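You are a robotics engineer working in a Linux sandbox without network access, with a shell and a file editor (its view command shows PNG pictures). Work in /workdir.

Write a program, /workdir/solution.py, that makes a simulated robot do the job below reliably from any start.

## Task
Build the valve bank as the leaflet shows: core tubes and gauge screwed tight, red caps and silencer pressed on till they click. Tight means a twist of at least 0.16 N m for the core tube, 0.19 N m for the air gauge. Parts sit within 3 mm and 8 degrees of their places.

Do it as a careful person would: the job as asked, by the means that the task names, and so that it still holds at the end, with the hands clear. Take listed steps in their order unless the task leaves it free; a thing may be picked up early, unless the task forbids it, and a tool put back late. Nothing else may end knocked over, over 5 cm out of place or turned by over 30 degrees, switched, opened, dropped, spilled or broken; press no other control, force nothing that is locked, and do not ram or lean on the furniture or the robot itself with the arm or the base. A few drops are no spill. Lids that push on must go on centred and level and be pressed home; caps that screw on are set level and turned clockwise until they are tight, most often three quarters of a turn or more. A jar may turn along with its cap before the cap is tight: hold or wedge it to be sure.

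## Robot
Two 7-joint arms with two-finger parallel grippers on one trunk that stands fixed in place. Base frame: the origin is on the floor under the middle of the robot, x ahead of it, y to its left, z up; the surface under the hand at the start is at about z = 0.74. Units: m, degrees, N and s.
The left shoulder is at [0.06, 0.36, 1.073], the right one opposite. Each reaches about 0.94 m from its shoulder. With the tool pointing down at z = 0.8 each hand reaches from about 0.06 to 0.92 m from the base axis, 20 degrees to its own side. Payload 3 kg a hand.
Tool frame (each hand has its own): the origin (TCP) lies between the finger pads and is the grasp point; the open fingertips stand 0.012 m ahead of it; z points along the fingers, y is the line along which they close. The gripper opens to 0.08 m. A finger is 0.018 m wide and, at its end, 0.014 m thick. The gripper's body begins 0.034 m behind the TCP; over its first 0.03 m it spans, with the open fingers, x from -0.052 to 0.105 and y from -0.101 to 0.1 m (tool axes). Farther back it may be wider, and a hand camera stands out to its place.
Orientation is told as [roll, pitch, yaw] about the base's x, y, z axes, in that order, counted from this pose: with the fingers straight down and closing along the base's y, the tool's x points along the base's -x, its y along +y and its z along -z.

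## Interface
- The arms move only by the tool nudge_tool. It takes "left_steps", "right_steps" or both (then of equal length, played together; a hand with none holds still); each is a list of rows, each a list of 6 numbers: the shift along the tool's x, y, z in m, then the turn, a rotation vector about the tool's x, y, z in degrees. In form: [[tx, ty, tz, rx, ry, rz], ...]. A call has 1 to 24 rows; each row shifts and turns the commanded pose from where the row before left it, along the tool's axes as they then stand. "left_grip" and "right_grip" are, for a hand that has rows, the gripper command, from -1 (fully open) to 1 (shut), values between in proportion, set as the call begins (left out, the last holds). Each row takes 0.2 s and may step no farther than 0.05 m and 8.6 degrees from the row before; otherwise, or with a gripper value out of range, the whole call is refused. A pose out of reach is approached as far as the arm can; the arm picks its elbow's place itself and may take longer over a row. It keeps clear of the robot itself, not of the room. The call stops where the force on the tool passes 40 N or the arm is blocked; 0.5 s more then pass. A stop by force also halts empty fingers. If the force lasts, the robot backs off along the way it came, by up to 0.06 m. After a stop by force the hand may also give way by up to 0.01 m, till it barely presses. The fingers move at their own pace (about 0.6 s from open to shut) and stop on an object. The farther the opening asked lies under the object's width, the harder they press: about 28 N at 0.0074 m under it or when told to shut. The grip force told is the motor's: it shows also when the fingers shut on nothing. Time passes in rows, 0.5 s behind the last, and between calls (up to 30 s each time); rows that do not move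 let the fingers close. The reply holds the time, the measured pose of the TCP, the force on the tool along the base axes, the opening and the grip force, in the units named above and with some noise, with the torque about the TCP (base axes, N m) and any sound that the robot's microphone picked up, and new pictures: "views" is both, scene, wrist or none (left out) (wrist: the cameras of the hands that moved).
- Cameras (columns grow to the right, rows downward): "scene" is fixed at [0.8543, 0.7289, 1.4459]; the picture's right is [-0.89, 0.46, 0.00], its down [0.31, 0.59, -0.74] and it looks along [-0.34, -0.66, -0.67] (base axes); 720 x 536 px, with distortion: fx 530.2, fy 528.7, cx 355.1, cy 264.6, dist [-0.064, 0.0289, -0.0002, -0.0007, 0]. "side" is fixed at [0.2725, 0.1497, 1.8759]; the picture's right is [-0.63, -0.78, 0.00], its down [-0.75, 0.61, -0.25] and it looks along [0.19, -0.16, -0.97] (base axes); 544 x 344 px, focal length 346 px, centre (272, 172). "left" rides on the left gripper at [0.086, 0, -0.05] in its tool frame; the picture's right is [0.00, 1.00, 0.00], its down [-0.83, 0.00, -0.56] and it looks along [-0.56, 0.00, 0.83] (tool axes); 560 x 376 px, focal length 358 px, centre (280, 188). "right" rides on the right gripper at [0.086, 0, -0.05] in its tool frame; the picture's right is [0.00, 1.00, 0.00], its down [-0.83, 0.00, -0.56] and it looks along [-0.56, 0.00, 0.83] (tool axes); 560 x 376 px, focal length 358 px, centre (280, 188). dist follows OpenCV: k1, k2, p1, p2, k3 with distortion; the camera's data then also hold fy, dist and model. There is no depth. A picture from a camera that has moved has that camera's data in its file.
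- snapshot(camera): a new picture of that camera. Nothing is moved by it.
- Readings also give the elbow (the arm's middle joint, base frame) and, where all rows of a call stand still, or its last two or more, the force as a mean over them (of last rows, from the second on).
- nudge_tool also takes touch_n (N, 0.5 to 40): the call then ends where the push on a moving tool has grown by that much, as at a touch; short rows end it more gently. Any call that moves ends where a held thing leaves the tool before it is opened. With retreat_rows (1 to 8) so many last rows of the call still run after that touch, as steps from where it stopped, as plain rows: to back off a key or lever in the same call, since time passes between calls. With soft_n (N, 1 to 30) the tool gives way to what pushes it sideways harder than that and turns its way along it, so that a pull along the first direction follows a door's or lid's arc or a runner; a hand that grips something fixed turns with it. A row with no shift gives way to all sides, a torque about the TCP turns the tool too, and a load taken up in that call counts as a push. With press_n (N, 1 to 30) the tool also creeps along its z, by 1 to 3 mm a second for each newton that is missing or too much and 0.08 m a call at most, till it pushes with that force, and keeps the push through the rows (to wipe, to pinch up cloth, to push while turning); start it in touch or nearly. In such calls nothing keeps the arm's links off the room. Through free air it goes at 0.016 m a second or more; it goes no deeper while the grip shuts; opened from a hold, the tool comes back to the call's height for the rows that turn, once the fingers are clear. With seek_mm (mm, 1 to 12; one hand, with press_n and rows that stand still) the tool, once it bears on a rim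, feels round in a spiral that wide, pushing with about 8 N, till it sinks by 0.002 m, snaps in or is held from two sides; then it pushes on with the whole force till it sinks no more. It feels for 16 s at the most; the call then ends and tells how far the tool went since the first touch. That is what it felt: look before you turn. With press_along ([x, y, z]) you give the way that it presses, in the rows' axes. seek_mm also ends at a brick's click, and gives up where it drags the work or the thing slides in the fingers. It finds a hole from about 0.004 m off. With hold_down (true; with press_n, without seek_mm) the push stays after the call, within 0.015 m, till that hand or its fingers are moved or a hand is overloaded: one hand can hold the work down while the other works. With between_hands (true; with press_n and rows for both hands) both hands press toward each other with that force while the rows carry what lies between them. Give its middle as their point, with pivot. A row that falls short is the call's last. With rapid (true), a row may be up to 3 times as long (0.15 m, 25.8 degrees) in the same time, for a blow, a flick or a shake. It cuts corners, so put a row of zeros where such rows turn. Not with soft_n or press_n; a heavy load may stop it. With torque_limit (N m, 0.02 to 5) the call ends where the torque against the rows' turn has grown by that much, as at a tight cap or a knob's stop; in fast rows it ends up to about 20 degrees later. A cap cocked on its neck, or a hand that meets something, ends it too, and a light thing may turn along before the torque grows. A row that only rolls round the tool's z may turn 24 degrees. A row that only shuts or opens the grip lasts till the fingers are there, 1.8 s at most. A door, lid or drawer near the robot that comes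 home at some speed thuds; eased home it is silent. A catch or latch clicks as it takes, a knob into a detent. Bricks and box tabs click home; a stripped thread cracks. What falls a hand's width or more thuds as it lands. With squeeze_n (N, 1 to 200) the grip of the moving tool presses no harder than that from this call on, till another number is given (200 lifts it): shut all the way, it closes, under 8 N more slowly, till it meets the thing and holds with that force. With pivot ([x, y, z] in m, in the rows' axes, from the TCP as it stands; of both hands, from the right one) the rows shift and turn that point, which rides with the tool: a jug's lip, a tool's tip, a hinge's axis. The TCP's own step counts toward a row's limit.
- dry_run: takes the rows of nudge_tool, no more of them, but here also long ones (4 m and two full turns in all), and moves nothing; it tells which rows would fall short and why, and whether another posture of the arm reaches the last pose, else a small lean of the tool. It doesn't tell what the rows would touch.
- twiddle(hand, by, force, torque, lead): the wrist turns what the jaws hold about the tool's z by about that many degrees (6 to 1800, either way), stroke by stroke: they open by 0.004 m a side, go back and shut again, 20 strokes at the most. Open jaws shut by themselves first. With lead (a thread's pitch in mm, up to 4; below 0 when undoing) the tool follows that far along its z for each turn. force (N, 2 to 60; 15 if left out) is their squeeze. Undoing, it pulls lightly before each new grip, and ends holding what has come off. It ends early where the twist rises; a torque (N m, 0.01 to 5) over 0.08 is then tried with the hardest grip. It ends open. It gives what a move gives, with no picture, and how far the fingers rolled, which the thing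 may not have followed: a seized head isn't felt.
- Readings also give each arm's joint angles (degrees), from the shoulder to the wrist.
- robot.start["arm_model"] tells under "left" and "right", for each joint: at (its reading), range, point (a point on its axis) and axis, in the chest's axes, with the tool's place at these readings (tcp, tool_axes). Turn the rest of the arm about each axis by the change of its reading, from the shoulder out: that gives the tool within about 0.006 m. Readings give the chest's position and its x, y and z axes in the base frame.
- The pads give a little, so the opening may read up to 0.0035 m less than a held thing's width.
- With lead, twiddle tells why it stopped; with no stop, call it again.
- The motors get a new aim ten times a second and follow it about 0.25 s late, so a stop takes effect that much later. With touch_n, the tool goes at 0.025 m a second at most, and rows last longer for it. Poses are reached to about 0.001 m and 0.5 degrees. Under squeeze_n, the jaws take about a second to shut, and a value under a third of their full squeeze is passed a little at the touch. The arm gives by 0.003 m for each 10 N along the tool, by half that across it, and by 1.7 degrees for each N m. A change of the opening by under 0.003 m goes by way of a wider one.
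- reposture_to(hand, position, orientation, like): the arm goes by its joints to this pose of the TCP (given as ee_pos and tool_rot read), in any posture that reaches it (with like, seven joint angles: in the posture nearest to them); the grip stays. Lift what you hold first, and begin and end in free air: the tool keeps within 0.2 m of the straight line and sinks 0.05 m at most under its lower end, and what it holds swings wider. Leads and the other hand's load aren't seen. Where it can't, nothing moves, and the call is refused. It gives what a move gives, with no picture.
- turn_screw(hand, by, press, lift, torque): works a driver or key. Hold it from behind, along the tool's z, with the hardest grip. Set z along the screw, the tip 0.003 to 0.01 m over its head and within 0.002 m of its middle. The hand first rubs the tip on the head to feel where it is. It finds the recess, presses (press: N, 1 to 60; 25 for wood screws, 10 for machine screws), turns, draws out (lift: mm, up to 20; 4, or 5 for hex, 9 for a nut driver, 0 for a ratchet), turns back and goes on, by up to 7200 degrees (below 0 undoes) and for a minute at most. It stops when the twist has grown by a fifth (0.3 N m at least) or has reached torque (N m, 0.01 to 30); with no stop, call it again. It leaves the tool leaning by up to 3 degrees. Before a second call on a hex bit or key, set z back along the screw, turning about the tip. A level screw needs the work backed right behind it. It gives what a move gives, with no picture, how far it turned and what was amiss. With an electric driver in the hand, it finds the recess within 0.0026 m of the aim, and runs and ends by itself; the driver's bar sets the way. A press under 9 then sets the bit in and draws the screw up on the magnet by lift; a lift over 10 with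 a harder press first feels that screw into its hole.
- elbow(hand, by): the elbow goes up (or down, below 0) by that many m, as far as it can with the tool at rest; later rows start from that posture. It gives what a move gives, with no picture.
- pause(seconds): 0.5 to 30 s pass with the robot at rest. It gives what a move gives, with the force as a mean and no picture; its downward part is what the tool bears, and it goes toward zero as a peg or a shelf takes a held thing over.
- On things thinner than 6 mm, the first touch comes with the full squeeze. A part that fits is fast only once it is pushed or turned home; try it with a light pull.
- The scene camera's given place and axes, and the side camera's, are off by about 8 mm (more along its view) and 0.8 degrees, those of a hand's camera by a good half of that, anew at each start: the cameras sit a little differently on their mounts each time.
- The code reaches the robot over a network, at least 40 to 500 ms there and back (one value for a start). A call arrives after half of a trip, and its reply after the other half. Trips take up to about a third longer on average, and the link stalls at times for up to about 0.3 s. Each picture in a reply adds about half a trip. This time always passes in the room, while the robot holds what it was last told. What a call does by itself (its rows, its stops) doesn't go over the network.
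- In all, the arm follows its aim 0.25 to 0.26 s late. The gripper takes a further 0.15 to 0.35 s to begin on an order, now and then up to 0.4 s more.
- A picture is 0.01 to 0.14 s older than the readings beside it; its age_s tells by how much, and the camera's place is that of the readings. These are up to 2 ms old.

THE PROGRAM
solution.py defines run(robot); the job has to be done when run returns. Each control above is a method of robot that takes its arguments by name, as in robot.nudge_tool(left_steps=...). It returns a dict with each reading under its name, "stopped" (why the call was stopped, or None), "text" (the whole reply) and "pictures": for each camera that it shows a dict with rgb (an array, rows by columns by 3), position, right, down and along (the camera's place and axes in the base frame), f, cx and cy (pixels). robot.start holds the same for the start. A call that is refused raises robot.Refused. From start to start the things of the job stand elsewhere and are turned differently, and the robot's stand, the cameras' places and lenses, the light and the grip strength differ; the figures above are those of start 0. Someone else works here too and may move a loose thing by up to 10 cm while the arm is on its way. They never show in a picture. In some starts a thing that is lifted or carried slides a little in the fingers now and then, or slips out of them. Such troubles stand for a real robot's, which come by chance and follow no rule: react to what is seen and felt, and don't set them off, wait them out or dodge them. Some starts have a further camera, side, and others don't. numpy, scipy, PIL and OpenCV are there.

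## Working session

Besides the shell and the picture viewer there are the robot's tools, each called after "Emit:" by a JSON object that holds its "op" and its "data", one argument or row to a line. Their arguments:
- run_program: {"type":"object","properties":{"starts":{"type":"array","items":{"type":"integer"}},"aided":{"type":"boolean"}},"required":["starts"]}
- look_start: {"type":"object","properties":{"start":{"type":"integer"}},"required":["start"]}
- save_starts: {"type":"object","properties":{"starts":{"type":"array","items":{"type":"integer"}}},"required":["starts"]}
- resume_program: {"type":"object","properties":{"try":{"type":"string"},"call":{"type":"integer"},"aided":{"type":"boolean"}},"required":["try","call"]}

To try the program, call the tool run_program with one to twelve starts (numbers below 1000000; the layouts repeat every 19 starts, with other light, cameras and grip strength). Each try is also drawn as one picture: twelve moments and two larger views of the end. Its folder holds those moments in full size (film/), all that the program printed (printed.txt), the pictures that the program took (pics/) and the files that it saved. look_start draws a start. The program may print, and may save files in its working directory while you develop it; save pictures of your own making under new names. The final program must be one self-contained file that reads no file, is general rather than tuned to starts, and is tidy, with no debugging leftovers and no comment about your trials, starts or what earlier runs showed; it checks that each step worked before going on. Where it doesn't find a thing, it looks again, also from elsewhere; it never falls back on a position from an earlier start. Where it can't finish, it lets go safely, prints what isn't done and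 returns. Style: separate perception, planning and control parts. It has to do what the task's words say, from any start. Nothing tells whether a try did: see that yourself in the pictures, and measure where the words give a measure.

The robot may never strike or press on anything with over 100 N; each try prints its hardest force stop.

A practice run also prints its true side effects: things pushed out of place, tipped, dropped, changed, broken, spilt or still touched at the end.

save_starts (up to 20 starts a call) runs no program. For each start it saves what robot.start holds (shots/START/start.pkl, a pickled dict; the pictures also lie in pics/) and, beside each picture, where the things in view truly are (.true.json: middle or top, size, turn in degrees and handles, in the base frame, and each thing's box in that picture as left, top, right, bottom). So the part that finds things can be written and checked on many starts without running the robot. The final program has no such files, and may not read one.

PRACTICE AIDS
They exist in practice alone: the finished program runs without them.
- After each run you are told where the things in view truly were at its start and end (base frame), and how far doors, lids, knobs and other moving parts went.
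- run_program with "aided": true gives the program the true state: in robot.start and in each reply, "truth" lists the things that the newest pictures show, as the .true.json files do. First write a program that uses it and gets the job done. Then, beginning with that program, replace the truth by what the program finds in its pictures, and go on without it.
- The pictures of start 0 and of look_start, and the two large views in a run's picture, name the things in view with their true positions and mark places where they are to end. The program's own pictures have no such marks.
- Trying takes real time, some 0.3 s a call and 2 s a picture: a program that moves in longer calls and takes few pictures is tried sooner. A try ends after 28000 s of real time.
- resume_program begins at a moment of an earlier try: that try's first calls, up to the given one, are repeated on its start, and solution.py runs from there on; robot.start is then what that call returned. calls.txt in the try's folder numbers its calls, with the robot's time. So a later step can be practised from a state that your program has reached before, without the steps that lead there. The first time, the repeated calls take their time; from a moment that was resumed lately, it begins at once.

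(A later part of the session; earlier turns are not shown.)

```bash
cd /workdir; cat src/30_perception.py
```

```text
# ======================================================================================
# Perception
# ======================================================================================

TABLE_COLOUR = np.array([100.0, 131.0, 110.0], np.float32)
CAMERA_MOUNT = pose([0.086, 0.0, -0.05],
                    np.array([[0, 1, 0], [-0.8267, 0, -0.5627], [-0.5627, 0, 0.8267]]).T)


def ramp(x, low, high):
    return np.clip((x - low) / (high - low), 0.0, 1.0)


def blur(image, sigma):
    return cv2.GaussianBlur(image, (0, 0), sigma)


def sample(image, uv):
    """Bilinear values of a picture at the pixel positions uv (..., 2); zero outside it."""
    flat = np.ascontiguousarray(uv, np.float32).reshape(-1, uv.shape[-2], 2)
    values = cv2.remap(image, flat, None, cv2.INTER_LINEAR)
    return values.reshape(uv.shape[:-1] + image.shape[2:])


@dataclass
class Calibration:
    """What is learnt about a hand camera: how it really sits, and its colour balance."""
    mount: np.ndarray = field(default_factory=CAMERA_MOUNT.copy)
    gain: np.ndarray = field(default_factory=lambda: np.ones(3, np.float32))


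class View:
    """One picture of a hand camera, with its colours and edges."""

    def __init__(self, picture, tcp, gap, calibration):
        axes = np.column_stack([picture["right"], picture["down"], picture["along"]])
        u, _, vt = np.linalg.svd(axes @ CAMERA_MOUNT[:3, :3].T)
        self.tool, self.gap, self.calibration = pose(tcp, u @ vt), gap, calibration
        self.focal, self.centre = picture["f"], np.array([picture["cx"], picture["cy"]]) - 0.5
        rgb = picture["rgb"].astype(np.float32)
        red, green, blue = np.log(rgb + 1).transpose(2, 0, 1)
        table = (red + blue - 2 * green < -0.3) & (red - green < -0.15) & (blue - green < 0.03)
        if table.mean() > 0.1:
            calibration.gain = TABLE_COLOUR / np.median(rgb[table], axis=0)
        self.rgb = rgb * calibration.gain

    @property
    def camera(self):
        return self.tool @ self.calibration.mount

    def project(self, points, frame=np.eye(4)):
        """Pixels and depths of points given in a frame, or in each of a stack of frames."""
        T = inverse(self.camera) @ frame
        local = points @ np.swapaxes(T[..., :3, :3], -1, -2) + T[..., None, :3, 3]
        depth = np.maximum(local[..., 2], 5 * MM)
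        return local[..., :2] / depth[..., None] * self.focal + self.centre, depth

    def on_plane(self, uv, z):
        """Where the rays through pixels meet the level plane at height z."""
        camera, flat = self.camera, (np.asarray(uv) - self.centre) / self.focal
        rays = flat @ camera[:3, :2].T + camera[:3, 2]
        return camera[:3, 3] + rays * ((z - camera[2, 3]) / np.minimum(rays[..., 2:], -0.02))

    def shows(self, thing):
        (uv,), (depth,) = self.project(thing.middle[None])
        return depth > 30 * MM and (abs(uv - self.centre) < self.centre + 0.5 * thing.shape.radius * self.focal / depth).all()

    def outline(self, solids, frame, margin=0):
        """Mask of the pixels that solids cover."""
        mask = np.zeros(self.rgb.shape[:2], np.uint8)
        for solid in solids:
            uv, depth = self.project(solid.corners, frame)
            if depth.max() > 5 * MM:
                cv2.fillConvexPoly(mask, cv2.convexHull(uv.round().astype(np.int32)), 1)
        return cv2.dilate(mask, np.ones((2 * margin + 1,) * 2, np.uint8)) > 0

    @cached_property
    def clear(self):
        """1 where the hand's own fingers are not in the way."""
        mask = ~self.outline([finger(side, self.gap) for side in (-1, 1)], self.tool, margin=8)
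        mask[[0, -1]] = mask[:, [0, -1]] = False
        return mask.astype(np.float32)

    @cached_property
    def colours(self):
        """For each colour, how surely each pixel has it."""
        rgb = blur(self.rgb, 0.6)
        red, green, blue = np.log(rgb + 8).transpose(2, 0, 1)
        warmth, yellow, light = red - green, green - blue, rgb.max(axis=2)
        is_red = ramp(warmth - 0.8 * yellow, 0.1, 0.4)
        is_green = ramp(-warmth, 0.08, 0.18) * ramp(light, 28, 45)
        is_warm = ramp(warmth + 0.6 * yellow, 0.1, 0.3) * ramp(warmth, -0.15, 0.0) * (1 - is_red)
        neutral = np.clip(1 - is_red - is_green - is_warm, 0, 1)
        pale = neutral * ramp(light, 45, 75)
        return {RED: is_red, GREEN: is_green, PALE: pale, STEEL: pale, BLACK: neutral * ramp(light, 85, 55),
                BRASS: is_warm * ramp(yellow, 0.2, 0.45),
                BROWN: is_warm * ramp(warmth, 0.05, 0.22) * ramp(yellow, 0.2, 0.4),
                WOOD: is_warm * ramp(yellow, 0.62, 0.5)}

    @cached_property
    def edges(self):
        """Edge strength against the surroundings, as the cosine and sine of twice the direction."""
        logs = np.log(blur(self.rgb, 0.7) + 12)
        level = logs.mean(axis=2, keepdims=True)
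        channels = np.concatenate([level, 1.5 * (logs - level)], axis=2)
        dx, dy = (cv2.Scharr(channels, cv2.CV_32F, *order) / 32 for order in ((1, 0), (0, 1)))
        xx, yy, xy = (dx * dx).sum(axis=2), (dy * dy).sum(axis=2), (dx * dy).sum(axis=2)
        strength = np.sqrt(xx + yy) + 1e-6
        scale = 1 / (strength * (1.5 * blur(strength, 2.5) + 0.25 * strength + 0.012))
        return np.dstack([yy - xx, -2 * xy]) * (scale * self.clear)[..., None]

    @cached_property
    def broad_edges(self):
        return 1.5 * blur(self.edges, 1.8)


def collar_marks(view):
    """Middles of the brass blobs that have a collar's size."""
    brass = cv2.resize(view.colours[BRASS], None, fx=3, fy=3, interpolation=cv2.INTER_CUBIC) > 0.5
    marks = []
    for contour in cv2.findContours(brass.astype(np.uint8), cv2.RETR_EXTERNAL, cv2.CHAIN_APPROX_NONE)[0]:
        hull = cv2.convexHull(contour)
        moments = cv2.moments(hull)
        if moments["m00"] < 400 or hull.min() < 3 or (hull.max(axis=0) > np.array(brass.shape[::-1]) - 4).any():
            continue
        rim = view.on_plane((hull[:, 0] + 0.5) / 3 - 0.5, TABLE_Z + COLLAR_Z)[:, :2]
        narrow, wide = sorted(cv2.minAreaRect(rim.astype(np.float32))[1])
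        if 16 * MM < narrow < 22 * MM and wide < 30 * MM and cv2.contourArea(contour) > 0.85 * moments["m00"]:
            marks.append((np.array([moments["m10"], moments["m01"]]) / moments["m00"] + 0.5) / 3 - 0.5)
    return np.reshape(marks, (-1, 2))


def find_manifold(views):
    """The manifold's rough pose, from the evenest row of four collars; None if there is none."""
    best, found = 10 * MM, None
    for view in views:
        spots = view.on_plane(collar_marks(view), TABLE_Z + COLLAR_Z)
        for right, left in itertools.permutations(spots, 2):
            row = left - right
            error = abs(np.linalg.norm(row) - (SEATS[0] - SEATS[-1])) / 2 + sum(
                np.linalg.norm(spots - right - row * k / 3, axis=1).min() for k in (1, 2))
            if row[1] > 0 and error < best:
                best, found = error, at_height(pose((left + right) / 2, turn(z=heading(row) - 90)), TABLE_Z)
    return found


def calibrate(views, manifold):
    """Adjusts the hands' calibrations and the manifold's pose together to the collars as seen.

    Returns the pose and the typical error left, in pixels."""
    collars = np.array([[0, y, COLLAR_Z] for y in SEATS])
    hands = list({id(view.calibration): view.calibration for view in views}.values())
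    sightings = []
    for view in views:
        marks = collar_marks(view)
        for uv, spot in zip(marks, view.on_plane(marks, TABLE_Z + COLLAR_Z)):
            misses = np.linalg.norm(apply(manifold, collars) - spot, axis=1)
            if misses.min() < 25 * MM:
                sightings.append((view, collars[[misses.argmin()]], uv))
    spread = np.tile([6 * MM] * 3 + [0.6] * 3, len(hands))

    def adopt(x):
        for hand, values in zip(hands, (x[3:] * spread).reshape(-1, 6)):
            hand.mount = CAMERA_MOUNT @ pose(values[:3], turn(*values[3:]))
        return manifold @ pose([x[0] * MM, x[1] * MM, 0], turn(z=x[2]))

    def errors(x):
        frame = adopt(x)
        return np.concatenate([view.project(point, frame)[0][0] - uv for view, point, uv in sightings]
                              + [0.1 * x[3:]])

    fit = least_squares(errors, np.zeros(3 + len(spread)), loss="soft_l1", f_scale=0.3)
    return adopt(fit.x), np.median(abs(fit.fun[:2 * len(sightings)]))


@dataclass(eq=False)
class Thing:
    shape: Shape
    pose: np.ndarray
    kind: Kind = None
    score: float = 0.0

    @property
    def middle(self):
        return apply(self.pose, self.shape.middle)

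    @property
    def cloud(self):
        return apply(self.pose, self.shape.cloud)

    @property
    def freedoms(self):
        """The ways in which it can visibly move while it rests as it does."""
        return SLIDE if self.kind and self.kind.round and abs(self.pose[2, 2]) > 0.99 else SLIDE_AND_TURN

    def hides(self, points, eye):
        back = inverse(self.pose)
        return self.shape.hides(apply(back, points), apply(back, eye))

    def clearance(self, other):
        """How far it keeps from another thing, at least; below zero if it cuts into it."""
        apart = np.linalg.norm(self.middle - other.middle) - self.shape.radius - other.shape.radius
        return apart if apart > 0.01 else other.shape.distance(apply(inverse(other.pose), self.cloud)).min()

    def screens(self, other, eye):
        """Whether it may stand between the eye and another thing."""
        ray = other.middle - eye
        nearest = eye + ray * np.clip((self.middle - eye) @ ray / (ray @ ray), 0, 1)
        return np.linalg.norm(self.middle - nearest) < self.shape.radius + other.shape.radius


class Sighting:
    """The surface and the edges of a thing that a view ought to show."""

    def __init__(self, thing, view, others=()):
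        shape, eye = thing.shape, view.camera[:3, 3]
        local_eye = apply(inverse(thing.pose), eye)
        screens = [other for other in others if other.screens(thing, eye)]

        def unhidden(points):
            world = apply(thing.pose, points)
            seen = sample(view.clear, view.project(world)[0]) > 0.9
            for other in screens:
                seen &= ~other.hides(world, eye)
            return seen

        points, normals, colours = shape.surface
        rays = unit(local_eye - points)
        facing = (rays * normals).sum(axis=1)
        mirrors_room = (2 * facing[:, None] * normals - rays) @ thing.pose[2, :3] > 0.4
        keep = (facing > 0.15) & (colours > 0) & ((colours != STEEL) | mirrors_room)
        keep[keep] = ~shape.hides(points[keep], local_eye)
        points, colours = points[keep], colours[keep]
        area = facing[keep] / np.sqrt(np.bincount(colours, facing[keep])[colours])
        area /= max(area.sum(), 1e-9)
        seen = unhidden(points) if len(points) else np.zeros(0, bool)
        self.patches = [(colour, points[seen & (colours == colour)], area[seen & (colours == colour)])
                        for colour in set(colours[seen])]
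        self.area = area[seen].sum()

        edges = shape.edges
        rays = unit(local_eye - edges[:, :3])
        first, second = ((rays * edges[:, k:k + 3]).sum(axis=1) > 0 for k in (6, 9))
        crease = (edges[:, 6:9] * edges[:, 9:12]).sum(axis=1) < 0.8
        weight = np.where(first != second, 1.0, 0.4 * (first & crease)) * edges[:, 12]
        keep = weight > 0
        keep[keep] = ~shape.hides(edges[keep, :3], local_eye)
        edges = edges[keep]
        step = np.diff([view.project(edges[:, :3] + k * MM * edges[:, 3:6], thing.pose)[0] for k in (0, 1)], axis=0)[0]
        weight = weight[keep] * np.linalg.norm(step, axis=1)
        seen = unhidden(edges[:, :3])
        weight, twice = weight[seen] / weight.sum(), 2 * np.arctan2(step[seen, 1], step[seen, 0])
        self.view, self.lines, self.share = view, edges[seen, :3], weight.sum()
        self.pixels = view.project(self.lines, thing.pose)[0]
        self.strokes = step[seen] * edges[seen, 12:] / MM
        self.expected = np.column_stack([np.cos(twice), np.sin(twice)]) * weight[:, None]
        self.sharpness = 1 / (np.linalg.norm(thing.middle - eye) + 0.1) ** 2

    def discount(self, other):
        """Takes no more credit for edges that are those of another sighting in the same view."""
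        apart, along = self.pixels[:, None] - other.pixels, unit(other.strokes)
        lengthwise = (apart * along).sum(axis=2)
        across = np.linalg.norm(apart - lengthwise[..., None] * along, axis=2)
        same = ((abs(lengthwise) < np.linalg.norm(other.strokes, axis=1)) & (across < 2)
                & (abs(unit(self.strokes) @ along.T) > 0.95))
        self.expected[same.any(axis=1)] = 0

    def in_sight(self, poses):
        """For each pose, the share of it that is in the picture and not behind the fingers."""
        return sample(self.view.clear, self.view.project(self.lines[::8], poses)[0]).mean(axis=1)

    def colour_fit(self, poses):
        return sum(((2 * sample(self.view.colours[colour], self.view.project(points, poses)[0]) - 1) @ area
                    for colour, points, area in self.patches), np.zeros(len(poses)))

    def edge_fit(self, poses, broad):
        found = sample(self.view.broad_edges if broad else self.view.edges, self.view.project(self.lines, poses)[0])
        return np.einsum("hnk,nk->h", found, self.expected)


class Match:
    """Rates poses close to a thing's own by how well they agree with several views."""

    def __init__(self, thing, views, others=()):
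        views = sorted((view for view in views if view.shows(thing)),
                       key=lambda view: np.linalg.norm(view.camera[:3, 3] - thing.middle))
        sightings = (Sighting(thing, view, others) for view in views)
        least = min(0.3, 0.02 / thing.shape.radius)
        self.sightings = list(itertools.islice((s for s in sightings if s.share > least), 4))

    def fits(self, poses, broad=False):
        """The agreement in colour and in edges, each about 1 at best."""
        weights = np.array([s.sharpness * (s.in_sight(poses) + 1e-3) for s in self.sightings]).T
        areas, shares = np.array([(s.area + 1e-6, s.share) for s in self.sightings]).T
        colour = np.array([s.colour_fit(poses) for s in self.sightings]).T
        edge = np.array([s.edge_fit(poses, broad) for s in self.sightings]).T
        return (weights * colour).sum(axis=1) / (weights @ areas), (weights * edge).sum(axis=1) / (weights @ shares)

    def rate(self, poses, broad=False):
        colour, edge = self.fits(poses, broad)
        return (0.5 if broad else 0.25) * colour + edge


def moved(thing, steps):
    """The thing's pose after each of the steps (shift, then turn about its middle)."""
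    poses = np.tile(np.eye(4), (len(steps), 1, 1))
    turns = Rotation.from_rotvec(steps[:, 3:] / thing.shape.radius).as_matrix()
    poses[:, :3, :3] = turns @ thing.pose[:3, :3]
    poses[:, :3, 3] = turns @ (thing.pose[:3, 3] - thing.middle) + thing.middle + steps[:, :3]
    return poses


def refine(thing, views, others, freedoms, strides=(3, 1.5, 0.8, 0.4, 0.2)):
    """Climbs from a thing's pose to the best one nearby, along the given rows of freedoms."""
    combinations = np.array([c for c in itertools.product((0, -1, 1), repeat=len(freedoms))
                             if np.count_nonzero(c) <= 2])
    thing, match = replace(thing, score=-1.0), None
    for stride in strides:
        if match is None or stride > 0.5:
            match = Match(thing, views, others)
        if not match.sightings:
            return replace(thing, score=-1.0)
        for _ in range(6):
            poses = moved(thing, combinations @ freedoms * stride * MM)
            rates = match.rate(poses, broad=stride > 1)
            thing.pose, thing.score = poses[rates.argmax()], rates.max()
            if rates.argmax() == 0:
                break
    return thing


def own_score(thing, views, others):
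    """A thing's rate without the edges that its neighbours account for."""
    match = Match(thing, views, others)
    for sighting, other in itertools.product(match.sightings, others):
        if thing.clearance(other) < 0.06:
            sighting.discount(Sighting(other, sighting.view))
    evidence = ramp(sum(sighting.share for sighting in match.sightings), 0.0, 0.7)
    return evidence * match.rate(thing.pose[None])[0] if match.sightings else -1.0


SURE, LIKELY, POSSIBLE = 0.66, 0.45, 0.3
BY_SCORE = attrgetter("score")
CELL = 2 * MM
MAP_CORNER = np.array([0.1, -0.9])
MAP_SIZE = (600, 900)
SLIDE, SLIDE_AND_TURN = np.eye(6)[[0, 1]], np.eye(6)[[0, 1, 5]]


def cell_of(points):
    cells = np.clip(((points[..., :2] - MAP_CORNER) / CELL).round().astype(int), 0, np.array(MAP_SIZE) - 1)
    return cells[..., 0], cells[..., 1]


def colour_map(views, colour, z):
    """A map of the level plane at z: the most that any view shows of a colour there."""
    cells = np.dstack([*np.indices(MAP_SIZE) * CELL + MAP_CORNER[:, None, None], np.full(MAP_SIZE, z)])
    maps = []
    for view in views:
        uv, depth = view.project(cells)
        maps.append(sample(view.colours[colour] * view.clear, uv) * (depth > 0.02))
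    return np.max(maps, axis=0)


def place_of(cells):
    """Points of the table from (column, row) positions in a map."""
    return np.insert(np.asarray(cells, float)[..., ::-1] * CELL + MAP_CORNER, 2, TABLE_Z, axis=-1)


class Scene:
    """What is known of the table and the things on it."""

    def __init__(self, manifold, views):
        self.manifold = Thing(MANIFOLD, manifold)
        self.loose, self.fitted = [], []
        greenness = colour_map(views, GREEN, TABLE_Z)
        green = cv2.morphologyEx(np.uint8(greenness > 0.7), cv2.MORPH_OPEN, np.ones((7, 7)))
        cloth = cv2.morphologyEx(np.uint8(greenness > 0.97), cv2.MORPH_OPEN, np.ones((15, 15)))
        _, labels, stats, _ = cv2.connectedComponentsWithStats(cloth)
        wide = np.flatnonzero(stats[1:, cv2.CC_STAT_AREA] * CELL ** 2 > 0.02) + 1
        rim = cv2.convexHull(cv2.findNonZero(np.uint8(np.isin(labels, wide))))
        self.inland = cv2.distanceTransform(cv2.fillConvexPoly(np.zeros_like(green), rim, 1), cv2.DIST_L2, 5) * CELL
        self.far_edge = place_of(rim[:, 0])[:, 0].max()
        self.leaflets = self.find_leaflet(green, views)
        self.blocks = self.find_blocks(views)
        self.heights = np.full(MAP_SIZE, TABLE_Z)
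        for thing in [self.manifold, *self.blocks]:
            for solid in thing.shape.solids:
                corners = apply(thing.pose, solid.corners)
                footprint = cv2.convexHull(np.column_stack(cell_of(corners)[::-1]).astype(np.int32))
                cv2.fillConvexPoly(self.heights, footprint, corners[:, 2].max())

    @property
    def fixtures(self):
        return [self.manifold, *self.blocks, *self.leaflets, *self.fitted]

    @property
    def things(self):
        return self.fixtures + self.loose

    def find_leaflet(self, green, views):
        """The leaflet is a wide patch of the table that is never seen green, with green around it."""
        front, side = np.linspace(-0.2, 0.2, 21), np.linspace(0.01, 0.09, 5)
        around = np.array([(-0.012, y, 0) for y in front] + [(x, y, 0) for x in side for y in (-0.222, 0.222)])
        within = np.array([(0.012, y, 0) for y in front] + [(x, y, 0) for x in side for y in (-0.198, 0.198)])
        offsets = np.array(list(itertools.product(np.arange(0.08, 0.45, 0.008), np.arange(-0.4, 0.4, 0.008), [0])))
        spots = (self.manifold.pose[:3, 3] + offsets)[:, None]
        best, guess = 0.5, None
        for yaw in range(-30, 31, 2):
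            R = turn(z=yaw)
            contrast = (green[cell_of(spots + around @ R.T)].mean(axis=1)
                        - green[cell_of(spots + within @ R.T)].mean(axis=1))
            contrast *= self.inland[cell_of(spots[:, 0])] > 0.03
            if contrast.max() > best:
                best, guess = contrast.max(), pose(spots[contrast.argmax(), 0], R)
        return [] if guess is None else [refine(Thing(LEAFLET, guess), views, [], SLIDE_AND_TURN, (6, 3, 1.5, 0.8))]

    def find_blocks(self, views):
        wood = np.uint8(colour_map(views, WOOD, TABLE_Z + 0.022) * (1 - colour_map(views, GREEN, TABLE_Z + 0.022)) > 0.5)
        wood = cv2.morphologyEx(wood, cv2.MORPH_CLOSE, np.ones((7, 7))) * (self.inland > 0)
        wood = cv2.morphologyEx(wood, cv2.MORPH_OPEN, np.ones((9, 9)))
        blocks = []
        for contour in cv2.findContours(wood, cv2.RETR_EXTERNAL, cv2.CHAIN_APPROX_SIMPLE)[0]:
            if 0.004 < cv2.contourArea(contour) * CELL ** 2 < 0.016:
                corners = place_of(cv2.boxPoints(cv2.minAreaRect(contour)))
                long_side = max(corners[1] - corners[0], corners[2] - corners[1], key=np.linalg.norm)
                guess = Thing(BLOCK, pose(corners.mean(axis=0), turn(z=heading(long_side) - 90)))
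                blocks.append(refine(guess, views, [], SLIDE_AND_TURN, (6, 3, 1.5, 0.8)))
        return [block for block in blocks if block.score > POSSIBLE]

    def resting(self, kind, rotation, spots):
        """Poses of a part that lies so, with its middle over each of the spots."""
        corners = (kind.shape.corners - kind.shape.middle) @ rotation.T
        poses = np.tile(pose(rotation=rotation), (len(spots), 1, 1))
        poses[:, :2, 3] = spots[:, :2]
        poses[:, 2, 3] = self.heights[cell_of(spots)] - corners[:, 2].min()
        poses[:, :3, 3] -= rotation @ kind.shape.middle
        return poses

    def search(self, kind, up, spots, views, others):
        """The best fits of a part with the given side up and its middle over one of the spots."""
        turns = not kind.round or abs(up[2]) < 0.99
        guesses = []
        for yaw in range(0, 360, 15) if turns else [0]:
            poses = self.resting(kind, turn(z=yaw) @ swing(np.array(up, float), UP), spots)
            low = np.flatnonzero(poses[:, 2, 3] < poses[:, 2, 3].min() + 10 * MM)
            probe = low[np.linalg.norm(spots[low] - spots[low].mean(axis=0), axis=1).argmin()]
            match = Match(Thing(kind.shape, poses[probe]), views, others)
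            if match.sightings:
                rates = match.rate(poses, broad=True)
                for _ in range(1 if turns else 3):
                    guesses.append(Thing(kind.shape, poses[rates.argmax()], kind, rates.max()))
                    rates[np.linalg.norm(spots - spots[rates.argmax()], axis=1) < 6 * MM] = -1
        guesses = sorted(guesses, key=BY_SCORE, reverse=True)[:3]
        fits = [refine(guess, views, others, guess.freedoms) for guess in guesses
                if guess.score > max(POSSIBLE, guesses[0].score - 0.15)]
        return [replace(fit, score=own_score(fit, views, others)) for fit in fits
                if fit.score > POSSIBLE and all(fit.clearance(other) > -3 * MM for other in others)]

    def identify(self, kinds, foot, head, views, others):
        """The part that fits best along a ray; other rests are tried if standing fits badly.

        The ray meets the table at foot and passes over head 40 mm above it."""
        along = unit(head - foot + 1e-6)
        fits = []
        for rests in (slice(0, 1), slice(1, None)):
            for kind in kinds:
                step = min(3.5 * MM, kind.shape.radius / 7)
                spots = foot + np.array([a * along + b * np.cross(UP, along) for a, b in itertools.product(
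                    np.arange(-5 * step, np.linalg.norm(head - foot) + 5 * step, step), np.arange(-5, 6) * step)])
                fits += [fit for up in kind.rests[rests] for fit in self.search(kind, up, spots, views, others)]
            if any(fit.score > SURE for fit in fits):
                break
        return max(fits, key=BY_SCORE, default=None)

    def traces(self, colour, views, reach):
        """Blobs of a colour that no known thing accounts for, the largest first: (view, pixel)."""
        found = []
        for view in views:
            mask = view.colours[colour] * view.clear
            for thing in self.things:
                alike = [solid for solid in thing.shape.solids if colour in SHADES[solid.colour]]
                mask = mask * ~view.outline(alike, thing.pose, margin=3)
            scale = view.focal / (view.camera[2, 3] - TABLE_Z) * 0.8
            density = blur(mask, (3 if colour == PALE else 5) * MM * scale)
            uv = np.argwhere((density == cv2.dilate(density, np.ones((9, 9)))) & (density > 0.3))[:, ::-1]
            found += [(density[v, u], view, (u, v)) for (u, v), spot in zip(uv, view.on_plane(uv, TABLE_Z))
                      if self.inland[cell_of(spot)] > 8 * MM and np.linalg.norm(spot - view.camera[:3, 3]) < reach]
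        return [trace[1:] for trace in sorted(found, key=lambda trace: -trace[0])]

    def discover(self, views, reach=0.55, least=LIKELY):
        """Adds the parts that the views show and that are not known yet."""
        for colour in (BLACK, RED, BRASS, BROWN, PALE):
            kinds = [kind for kind in STEPS if kind.telltale == colour or {kind.telltale, colour} == {BRASS, BROWN}]
            tried = []
            for view, (u, v) in self.traces(colour, views, reach):
                foot, head = (view.on_plane((u, v), TABLE_Z + z) * [1, 1, 0] for z in (0, 0.04))
                if any(flat_distance(foot + head, other) < 0.025 for other in tried) or any(
                        view.outline(part.shape.solids, part.pose, margin=2)[v, u] for part in self.loose
                        if part.kind in kinds and flat_distance(head, part.middle) < 0.1):
                    continue
                tried.append(foot + head)
                part = self.identify(kinds, foot, head, views, self.things)
                if part and part.score > least:
                    self.loose.append(part)

    def comb(self, kind, up, views):
        """Adds parts that rest on the manifold with the given side up, where no colour gives them away."""
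        tile = np.array(list(itertools.product(np.arange(-5, 6) * 2.7 * MM, repeat=2)))
        for corner in itertools.product(np.arange(-0.04, 0.08, 0.027), np.arange(-0.2, 0.21, 0.027)):
            spots = apply(self.manifold.pose, np.insert(tile + corner, 2, 0, axis=1))
            fit = max(self.search(kind, up, spots, views, self.things), key=BY_SCORE, default=None)
            if fit and fit.score > LIKELY:
                self.loose.append(fit)

    def review(self, part, views):
        """Brings a loose part in line with new views, and forgets it if they show that it is gone."""
        others = self.others(part)
        fit = refine(part, views, others, part.freedoms)
        fit.score = own_score(fit, views, others)
        if flat_distance(fit.middle, part.middle) > 4 * MM and fit.score < LIKELY:
            fit.score = 0.0
        if fit.score < SURE:
            spot = part.middle * [1, 1, 0]
            fit = max(filter(None, [fit, self.identify([part.kind], spot, spot, views, others)]), key=BY_SCORE)
        part.pose, part.score = fit.pose, fit.score
        if part.score < POSSIBLE:
            self.loose.remove(part)

    def update(self, views, reach):
        """Reviews the loose parts that the views show well, and adds those that are new."""
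        for part in list(self.loose):
            near = [view for view in views if np.linalg.norm(view.camera[:3, 3] - part.middle) < reach]
            if sum(s.share for s in Match(part, near, self.others(part)).sightings) > 1.2:
                self.review(part, near)
        self.discover(views, reach)

    def others(self, thing):
        return [other for other in self.things if other is not thing]

    def seats(self, kind):
        """The poses at which parts of a kind are still missing, from left to right."""
        seats = [self.manifold.pose @ pose((0, y, kind.home)) for y in kind.seats]
        return [seat for seat in seats if not any(
            part.kind is kind and flat_distance(part.pose[:, 3], seat[:, 3]) < 0.01 for part in self.fitted)]

    def parts(self, kind):
        """The surest loose parts of a kind, no more than are needed."""
        parts = sorted((part for part in self.loose if part.kind is kind), key=BY_SCORE, reverse=True)
        return parts[:len(self.seats(kind))]

    def lacks(self, kind):
        return len(self.parts(kind)) < len(self.seats(kind))


def pose_in_hand(load, view):
    """Where a held part is in the tool's frame: as it was taken, unless the view shows otherwise."""
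    expected = Thing(load.shape, view.tool @ load.pose, load.kind)
    x, y, z = view.tool[:3, :3].T
    freedoms = np.array([[*z, 0, 0, 0], [*x, 0, 0, 0], [0, 0, 0, *y]])
    if load.kind.round and load.pose[2, 2] < -0.999 and abs(load.pose[0, 3]) < 1 * MM:
        freedoms = freedoms[:1]
    fits = [refine(replace(expected, pose=shifted(expected.pose, slide * z)), [view], [], freedoms)
            for slide in (0, 0.006, 0.012)]
    best = max(fits, key=BY_SCORE)
    gain = best.score - own_score(expected, [view], [])
    return inverse(view.tool) @ best.pose if best.score > LIKELY and gain > 0.3 else load.pose
```

```bash
cd /workdir; cat src/40_planning.py src/50_control.py
```

```text
# ======================================================================================
# Planning
# ======================================================================================

PAD = 6 * MM        # from the TCP to the middle of the pads' hold
HOVER = 0.06        # how far the hand stays back for its last look
WIDEST = 0.08
PITCHES = (0, -15, -22, -25, 15, 25, 35, 45, 50)
PITCH_RANGE = (-26, 69)
HAND_BODY = Shape(Solid(np.array([(x, y, z) for y in (-101, 101) for x, z in (
                      (35, -34), (-40, -34), (-52, -46), (-52, -150), (35, -150))]) * MM, None),
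                  box((0, 106), (-30, 30), (-150, -35)),
                  drum([(60, -280), (60, -100)], sides=10))
WRIST = Shape(drum([(45, -65), (70, -30), (70, 30), (45, 65)], sides=8))


@cache
def fingers(opening):
    return Shape(finger(-1, opening), finger(1, opening))


@dataclass(frozen=True)
class Hand:
    """What one arm can reach."""
    name: str
    side: int

    @property
    def shoulder(self):
        return np.array([0.06, 0.36 * self.side, 1.073])

    @property
    def parked(self):
        return pose((0.33, 0.52 * self.side, 1.05), attitude())

    def wrist(self, T):
        inward, along = (self.shoulder - T[:3, 3]) * [1, 1, 0], T[:3, 2]
        return T[:3, 3] - 0.207 * along + 0.088 * unit(inward - (inward @ along) * along)

    def easy_spin(self, T):
        """The tool's yaw at which the last joint stands in the middle of its range."""
        return heading(T[:3, 3] - self.shoulder) - 45 * self.side

    def spin(self, T):
        return self.easy_spin(T) + wrap(lean_and_spin(T[:3, :3])[1] - self.easy_spin(T))

    def strain(self, T, spin=0):
        """How awkward a pose is, given the best turn of the last joint; infinite if out of reach."""
        stretch = np.linalg.norm(self.wrist(T) - self.shoulder)
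        if stretch > 0.705:
            return np.inf
        turned = self.spin(T) - self.easy_spin(T)
        return 3 * ramp(stretch, 0.62, 0.705) + ((turned - spin) / 100) ** 2 if abs(turned) < 148 else np.inf

    def path(self, start, end, stride, swivel=7.5):
        """Poses along a straight line; the tool turns the way round that the last joint allows."""
        a, b = (np.r_[T[:3, 3], lean_and_spin(T[:3, :3])[0], self.spin(T)] for T in (start, end))
        turning = np.linalg.norm((b - a)[3:5]) + abs(b - a)[6]
        count = int(np.ceil(max(np.linalg.norm((b - a)[:3]) / stride, turning / swivel, 1e-6)))
        return [pose(v[:3], turn(*v[3:6]) @ attitude(v[6])) for v in np.linspace(a, b, count + 1)]


HANDS = (Hand("left", 1), Hand("right", -1))


class Obstacles:
    """The table, the wall behind it and the things on it, as something to keep clear of."""

    def __init__(self, scene, without=None):
        points = np.vstack([thing.cloud for thing in scene.others(without)])
        self.points, self.wall = points[points[:, 2] > TABLE_Z + 2 * MM], scene.far_edge

    def clearance(self, shape, T, floor=TABLE_Z):
        """How far a shape stays from all of it, counted up to 30 mm."""
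        corners = apply(T, shape.corners)
        low, high = corners.min(axis=0), corners.max(axis=0)
        least = min(low[2] - floor, self.wall - high[0], 0.03)
        if least < 0:
            return least
        near = self.points[((self.points > low - least) & (self.points < high + least)).all(axis=1)]
        return shape.distance(apply(inverse(T), near)).min(initial=least)

    def body_room(self, hand, T):
        room = self.clearance(HAND_BODY, T) - 2 * MM
        return room if room < 0 else min(room, self.clearance(WRIST, pose(hand.wrist(T))))

    def squeeze_in(self, hand, T, width):
        """The best opening for the fingers around something that wide, with its cost."""
        body, options = self.body_room(hand, T), [(np.inf, None)]
        for cost, spare in ((0.0, 0.016), (0.7, 0.009), (2.0, 0.005)) if body > 0 else ():
            opening = min(round(width + spare, 3), WIDEST)
            room = min(body + 2 * MM, self.clearance(fingers(opening), T, floor=TABLE_Z - 5 * MM))
            if room > 0.3 * MM:
                options.append((cost + 6 * ramp(room, 5 * MM, 0), opening))
            if room > 5 * MM:
                break
        return min(options, key=lambda option: option[0])

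    def route(self, hand, start, end, opening, load=None):
        """The corners of the lowest way that passes well over everything; None if there is none."""
        def free(T):
            carried = [(fingers(round(opening, 3)), T)] + ([(load.shape, T @ load.pose)] if load else [])
            return (all(self.clearance(*body, floor=TABLE_Z + 0.05) > 0.016 for body in carried)
                    and self.clearance(HAND_BODY, T, floor=TABLE_Z + 0.05) > 0.012 and self.body_room(hand, T) > 0.01)

        inward = pose((0.45, (start[1, 3] + end[1, 3]) / 2, 1), attitude())
        for via, z in itertools.product(([], [inward]), np.arange(max(start[2, 3], end[2, 3]), 1.13, 0.012)):
            corners = [at_height(T, z) for T in (start, *via, end)]
            if all(free(T) for a, b in itertools.pairwise(corners) for T in hand.path(a, b, 0.02, swivel=12)):
                return [*corners, end]
        return None

    def viewpoints(self, spot, distance=0.24):
        """Up to three hand poses that show a spot of the table from different sides."""
        options = []
        for hand, yaw, pitch, farther in itertools.product(HANDS, range(0, 360, 30), (0, 20, -15), (0, 0.1)):
            R = attitude(yaw, pitch)
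            T = pose([*spot[:2], TABLE_Z + 0.02] - R @ apply(CAMERA_MOUNT, (0, 0, distance + farther)), R)
            cost = hand.strain(T) + abs(pitch) / 15 + 20 * farther + 2 * (hand.side * spot[1] < 0)
            if cost < np.inf and T[0, 3] > 0.28 and min(self.body_room(hand, T), self.clearance(fingers(WIDEST), T)) > 0.02:
                options.append((cost, hand, yaw, T))
        chosen = []
        for option in sorted(options, key=lambda option: option[0]):
            if all(abs(wrap(option[2] - other[2])) > 70 for other in chosen):
                chosen.append(option)
        return [(hand, T) for _, hand, _, T in chosen[:3]]


@dataclass
class Move:
    """One hand takes a part at pick and lets go at place, where it is seated or on the table."""
    hand: Hand
    part: Thing
    width: float
    pick: np.ndarray
    opening: float
    place: np.ndarray
    release: float
    seated: bool
    cost: float

    def __post_init__(self):
        self.result = self.place @ inverse(self.pick) @ self.part.pose


def rest_of(part):
    """The number, in its kind's list, of the rest that a part is nearest to."""
    up = part.pose[2, :3]
    if part.kind.round:
        up = np.array([np.hypot(up[0], up[1]), 0, up[2]])
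    return int(np.argmax(np.array(part.kind.rests) @ up))


def pitches_for(kind, held, up, pitch):
    """The tool's pitches at which a part, taken at a pitch, has the given side up."""
    if not kind.round:
        x, y, z = held[:3, :3] @ up
        return {round(np.degrees(np.arctan2(x, -z)), 3)} if abs(y) < 0.2 else set()
    tilt = angle_between(up, UP)
    if abs(held[1, 2]) > 0.5:
        return {pitch} if abs(tilt - 90) < 15 else set()
    return {round(wrap(np.degrees(np.arctan2(held[0, 2], -held[2, 2])) + side * tilt), 3) for side in (-1, 1)}


class Planner:
    """Finds the next move for a part: onto its seat, or to the table so that it gets there later."""

    def __init__(self, scene, part):
        self.scene, self.part, self.kind = scene, part, part.kind
        self.obstacles = Obstacles(scene, without=part)

    @cached_property
    def free_spots(self):
        """Open places of the table, those between the arms first."""
        grid = np.array(list(itertools.product(np.arange(0.37, 0.72, 0.02), np.arange(-0.44, 0.45, 0.02), [TABLE_Z])))
        grid = grid[self.scene.inland[cell_of(grid)] > 0.05]
        room = KDTree(self.obstacles.points[:, :2]).query(grid[:, :2])[0]
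        cost = abs(grid[:, 1]) + 0.5 * abs(grid[:, 0] - 0.43) + 3 * np.maximum(0.09 - room, 0)
        spots = []
        for k in cost.argsort():
            if room[k] > 0.055 and all(flat_distance(grid[k], spot) > 0.07 for spot in spots):
                spots.append(grid[k])
        return spots[:10]

    def grasps(self, part, pitches):
        """Cost, hand, pitch, width and tool pose of the ways to close the fingers on a part."""
        foot, axis = part.cloud[:, 2].min(), part.pose[:3, 2]
        for grip in self.kind.grips:
            closing = np.cross(UP, axis) if grip.axis is None else part.pose[:3, grip.axis]
            if abs(closing[2]) > 0.3:
                continue
            standing = grip.axis is None and abs(axis[2]) > 0.99
            yaws = range(0, 360, 10) if standing else [heading(closing) - 90, heading(closing) + 90]
            point = apply(part.pose, np.array(grip.point) * MM)
            if axis[2] < -0.99 and grip.axis is None:
                point = part.middle
            for hand, yaw, pitch in itertools.product(HANDS, yaws, pitches):
                R = attitude(yaw, pitch)
                strain = hand.strain(pose(point - PAD * R[:, 2], R))
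                for aside in (0, 4 * MM, -4 * MM) if strain < np.inf else ():
                    position = point - R @ (aside, 0, PAD)
                    tips = position[2] + 12 * MM * R[2, 2] - 9.5 * MM * abs(R[2, 0])
                    T = pose(position + max(foot + 1.5 * MM - tips, 0) * UP, R)
                    yield strain + grip.cost + 3 * bool(aside) + abs(pitch) / 12, hand, pitch, grip.width * MM, T

    def placings(self, hand, held, pitch, seat, up):
        """Cost, tool pose and part's pose of the ways to put down a part that was taken at a pitch."""
        kind, options = self.kind, []
        if HAND_BODY.distance(apply(held, kind.shape.corners)).min() < 2 * MM:
            return options
        for exact in pitches_for(kind, held, up, pitch):
            lean = 0 if seat is not None or abs(exact - pitch) < 30 else kind.lean if up[2] > 0.99 else 18
            for short in {0, lean / 2, lean}:
                tilt = exact - np.sign(exact - pitch) * short
                yaws = range(0, 360, 30 if seat is None else 15) if PITCH_RANGE[0] < tilt < PITCH_RANGE[1] else []
                if yaws and seat is not None and not kind.round:
                    yaws = [heading(seat[:, 0]) - heading(attitude(0, tilt) @ held[:3, 0])]
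                for yaw, (rank, spot) in itertools.product(yaws, enumerate(self.free_spots if seat is None else [seat])):
                    R = attitude(yaw, tilt) @ held[:3, :3]
                    result = self.scene.resting(kind, R, spot[None])[0] if seat is None else pose(seat[:3, 3], R)
                    place = result @ inverse(held)
                    wound_back = 130 if seat is not None and kind.twist and tilt == 0 else 0
                    cost = hand.strain(place, wound_back) + 0.4 * rank + short / 3 + abs(tilt) / 30
                    options.append((cost, place, result))
        return sorted(options, key=lambda option: option[0])

    def best_placing(self, hand, width, placings, useful):
        best = (np.inf, None, None)
        for cost, place, result in itertools.takewhile(lambda placing: placing[0] < best[0], placings):
            crowding, release = self.obstacles.squeeze_in(hand, place, width)
            if cost + crowding < best[0] and useful(result):
                best = (cost + crowding, place, release)
        return best if best[0] < np.inf else None

    def moves(self, part, seat=None, up=UP, pitches=PITCHES, useful=lambda result: True):
        """The moves that put a part on a seat, or else on the table with a side up, the cheapest first."""
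        order, placed = itertools.count(), {}
        urgency = 6 * ramp(abs(apply(inverse(self.scene.manifold.pose), part.middle)[0]), 0.17, 0.1)
        queue = [(cost - urgency, next(order), grasp) for cost, *grasp in self.grasps(part, pitches)]
        heapq.heapify(queue)
        while queue:
            cost, _, entry = heapq.heappop(queue)
            if isinstance(entry, Move):
                yield entry
                continue
            hand, pitch, width, pick = entry
            held = inverse(pick) @ part.pose
            key = (hand, *(held[:3, 2:] if self.kind.round else held).round(4).flat)
            crowding, opening = self.obstacles.squeeze_in(hand, pick, width) if placed.get(key, True) else (0, None)
            if opening and key not in placed:
                placings = self.placings(hand, held, pitch, seat, np.array(up, float))
                placed[key] = self.best_placing(hand, width, placings, useful)
            if opening and placed[key]:
                price, place, release = placed[key]
                move = Move(hand, part, width, pick, opening, place, release, seat is not None, cost + crowding + price)
                heapq.heappush(queue, (move.cost, next(order), move))

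    def straight(self, part, seat):
        """Moves onto the seat with the fingers straight down."""
        return self.moves(part, seat, pitches=[0] if rest_of(part) == 0 else [])

    def slanted(self, part, seat):
        """Series of other moves that bring a part on: to a better rest, or onto its seat if it can't stand."""
        if not self.kind.lean:
            yield self.moves(part, seat)
        for up in self.kind.rests[0 if self.kind.lean else 2:rest_of(part)]:
            yield self.moves(part, up=up)

    def shifts(self, seat=None):
        """Moves that keep the part's rest and bring it to an open place, from where it can get on."""
        known = {}

        def useful(result):
            key = tuple((result[:3, 2:] if self.kind.round else result).round(2).flat)
            if key not in known and seat is not None:
                there = replace(self.part, pose=result)
                known[key] = any(itertools.chain(self.straight(there, seat), *self.slanted(there, seat)))
            return known.get(key, True)

        return self.moves(self.part, up=self.kind.rests[rest_of(self.part)], useful=useful)


def next_moves(scene, kind):
    """The moves worth trying for the next part of a kind, the best first."""
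    def best_of(*series):
        return itertools.islice(heapq.merge(*series, key=attrgetter("cost")), 16)

    parts = sorted(scene.parts(kind), key=lambda part: -part.middle[1])
    pairs = [(Planner(scene, part), seat) for part, seat in zip(parts, scene.seats(kind))]
    yield from best_of(*(planner.straight(planner.part, seat) for planner, seat in pairs))
    for planner, seat in pairs:
        for series in planner.slanted(planner.part, seat):
            yield from best_of(series)
    for planner, seat in pairs:
        yield from best_of(planner.shifts(seat))
        yield from best_of(planner.moves(planner.part, seat))
    for part in parts:
        for neighbour in sorted(scene.loose, key=part.clearance):
            if neighbour is not part and part.clearance(neighbour) < 0.05:
                yield from best_of(Planner(scene, neighbour).shifts())


# ======================================================================================
# Control
# ======================================================================================

STILL = [0.0] * 6
MOST_ROWS = 24
SHUT = -1.0


def row_between(a, b):
    step = inverse(a) @ b
    return [*map(float, step[:3, 3]), *map(float, Rotation.from_matrix(step[:3, :3]).as_rotvec(degrees=True))]


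class Rig:
    """The robot, its newest reply and its two arms."""

    def __init__(self, robot):
        self.robot, self.reply = robot, robot.start
        self.arms = [Arm(self, hand) for hand in HANDS]

    def call(self, name, **arguments):
        self.reply = getattr(self.robot, name)(**arguments)
        return self.reply


class Arm:
    """Moves one arm by poses in the base frame; goal is the pose that it is held at."""

    def __init__(self, rig, hand):
        self.rig, self.hand, self.name = rig, hand, hand.name
        self.calibration = Calibration()
        self.goal = self.pose

    def reading(self, name):
        return np.array(self.rig.reply[f"{self.name}_{name}"])

    @property
    def pose(self):
        roll, pitch, yaw = self.reading("tool_rot")
        return pose(self.reading("ee_pos"), attitude(yaw, pitch, roll))

    @property
    def gap(self):
        return float(self.reading("finger_gap"))

    def nudge(self, rows, opening=None, **options):
        """Plays rows and returns why they were stopped, or None."""
        if opening is not None:
            options[f"{self.name}_grip"] = float(np.clip(1 - opening / 0.04, -1, 1))
        return self.rig.call("nudge_tool", **{f"{self.name}_steps": rows}, **options)["stopped"]

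    def move(self, target, stride=0.04, rest=0, **options):
        """Goes straight to a pose and returns why it was stopped short, or None."""
        path = self.hand.path(self.goal, target, stride)
        rows = [row_between(a, b) for a, b in zip(path, path[1:])] + [STILL] * rest
        for first in range(0, len(rows), MOST_ROWS):
            stop = self.nudge(rows[first:first + MOST_ROWS], **options)
            if stop:
                self.goal = self.pose
                return stop
        self.goal = target
        if np.linalg.norm(self.pose[:3, 3] - target[:3, 3]) > 4 * MM:
            self.goal = self.pose
        return None

    def settle(self, target, tolerance=0.4 * MM, tries=5):
        """Goes to a pose and works off the error that friction in the joints leaves."""
        for _ in range(tries):
            stop = self.move(target, rest=1)
            error = self.pose @ inverse(target)
            miss = self.pose[:3, 3] - target[:3, 3]
            twist = Rotation.from_matrix(error[:3, :3]).as_rotvec(degrees=True)
            if stop or (np.linalg.norm(miss * [1, 1, 0.5]) < tolerance and np.linalg.norm(twist) < 0.6):
                return stop
            self.goal = pose(target[:3, 3] + 0.6 * miss, turn(*0.6 * twist) @ target[:3, :3])
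        return None

    def grip(self, opening, **options):
        self.nudge([STILL], opening, **options)

    def look(self):
        """A picture of the hand's camera, taken at rest."""
        self.nudge([STILL], views="wrist")
        picture = self.rig.reply["pictures"][self.name]
        return View(picture, self.reading("ee_pos"), self.gap, self.calibration)
```

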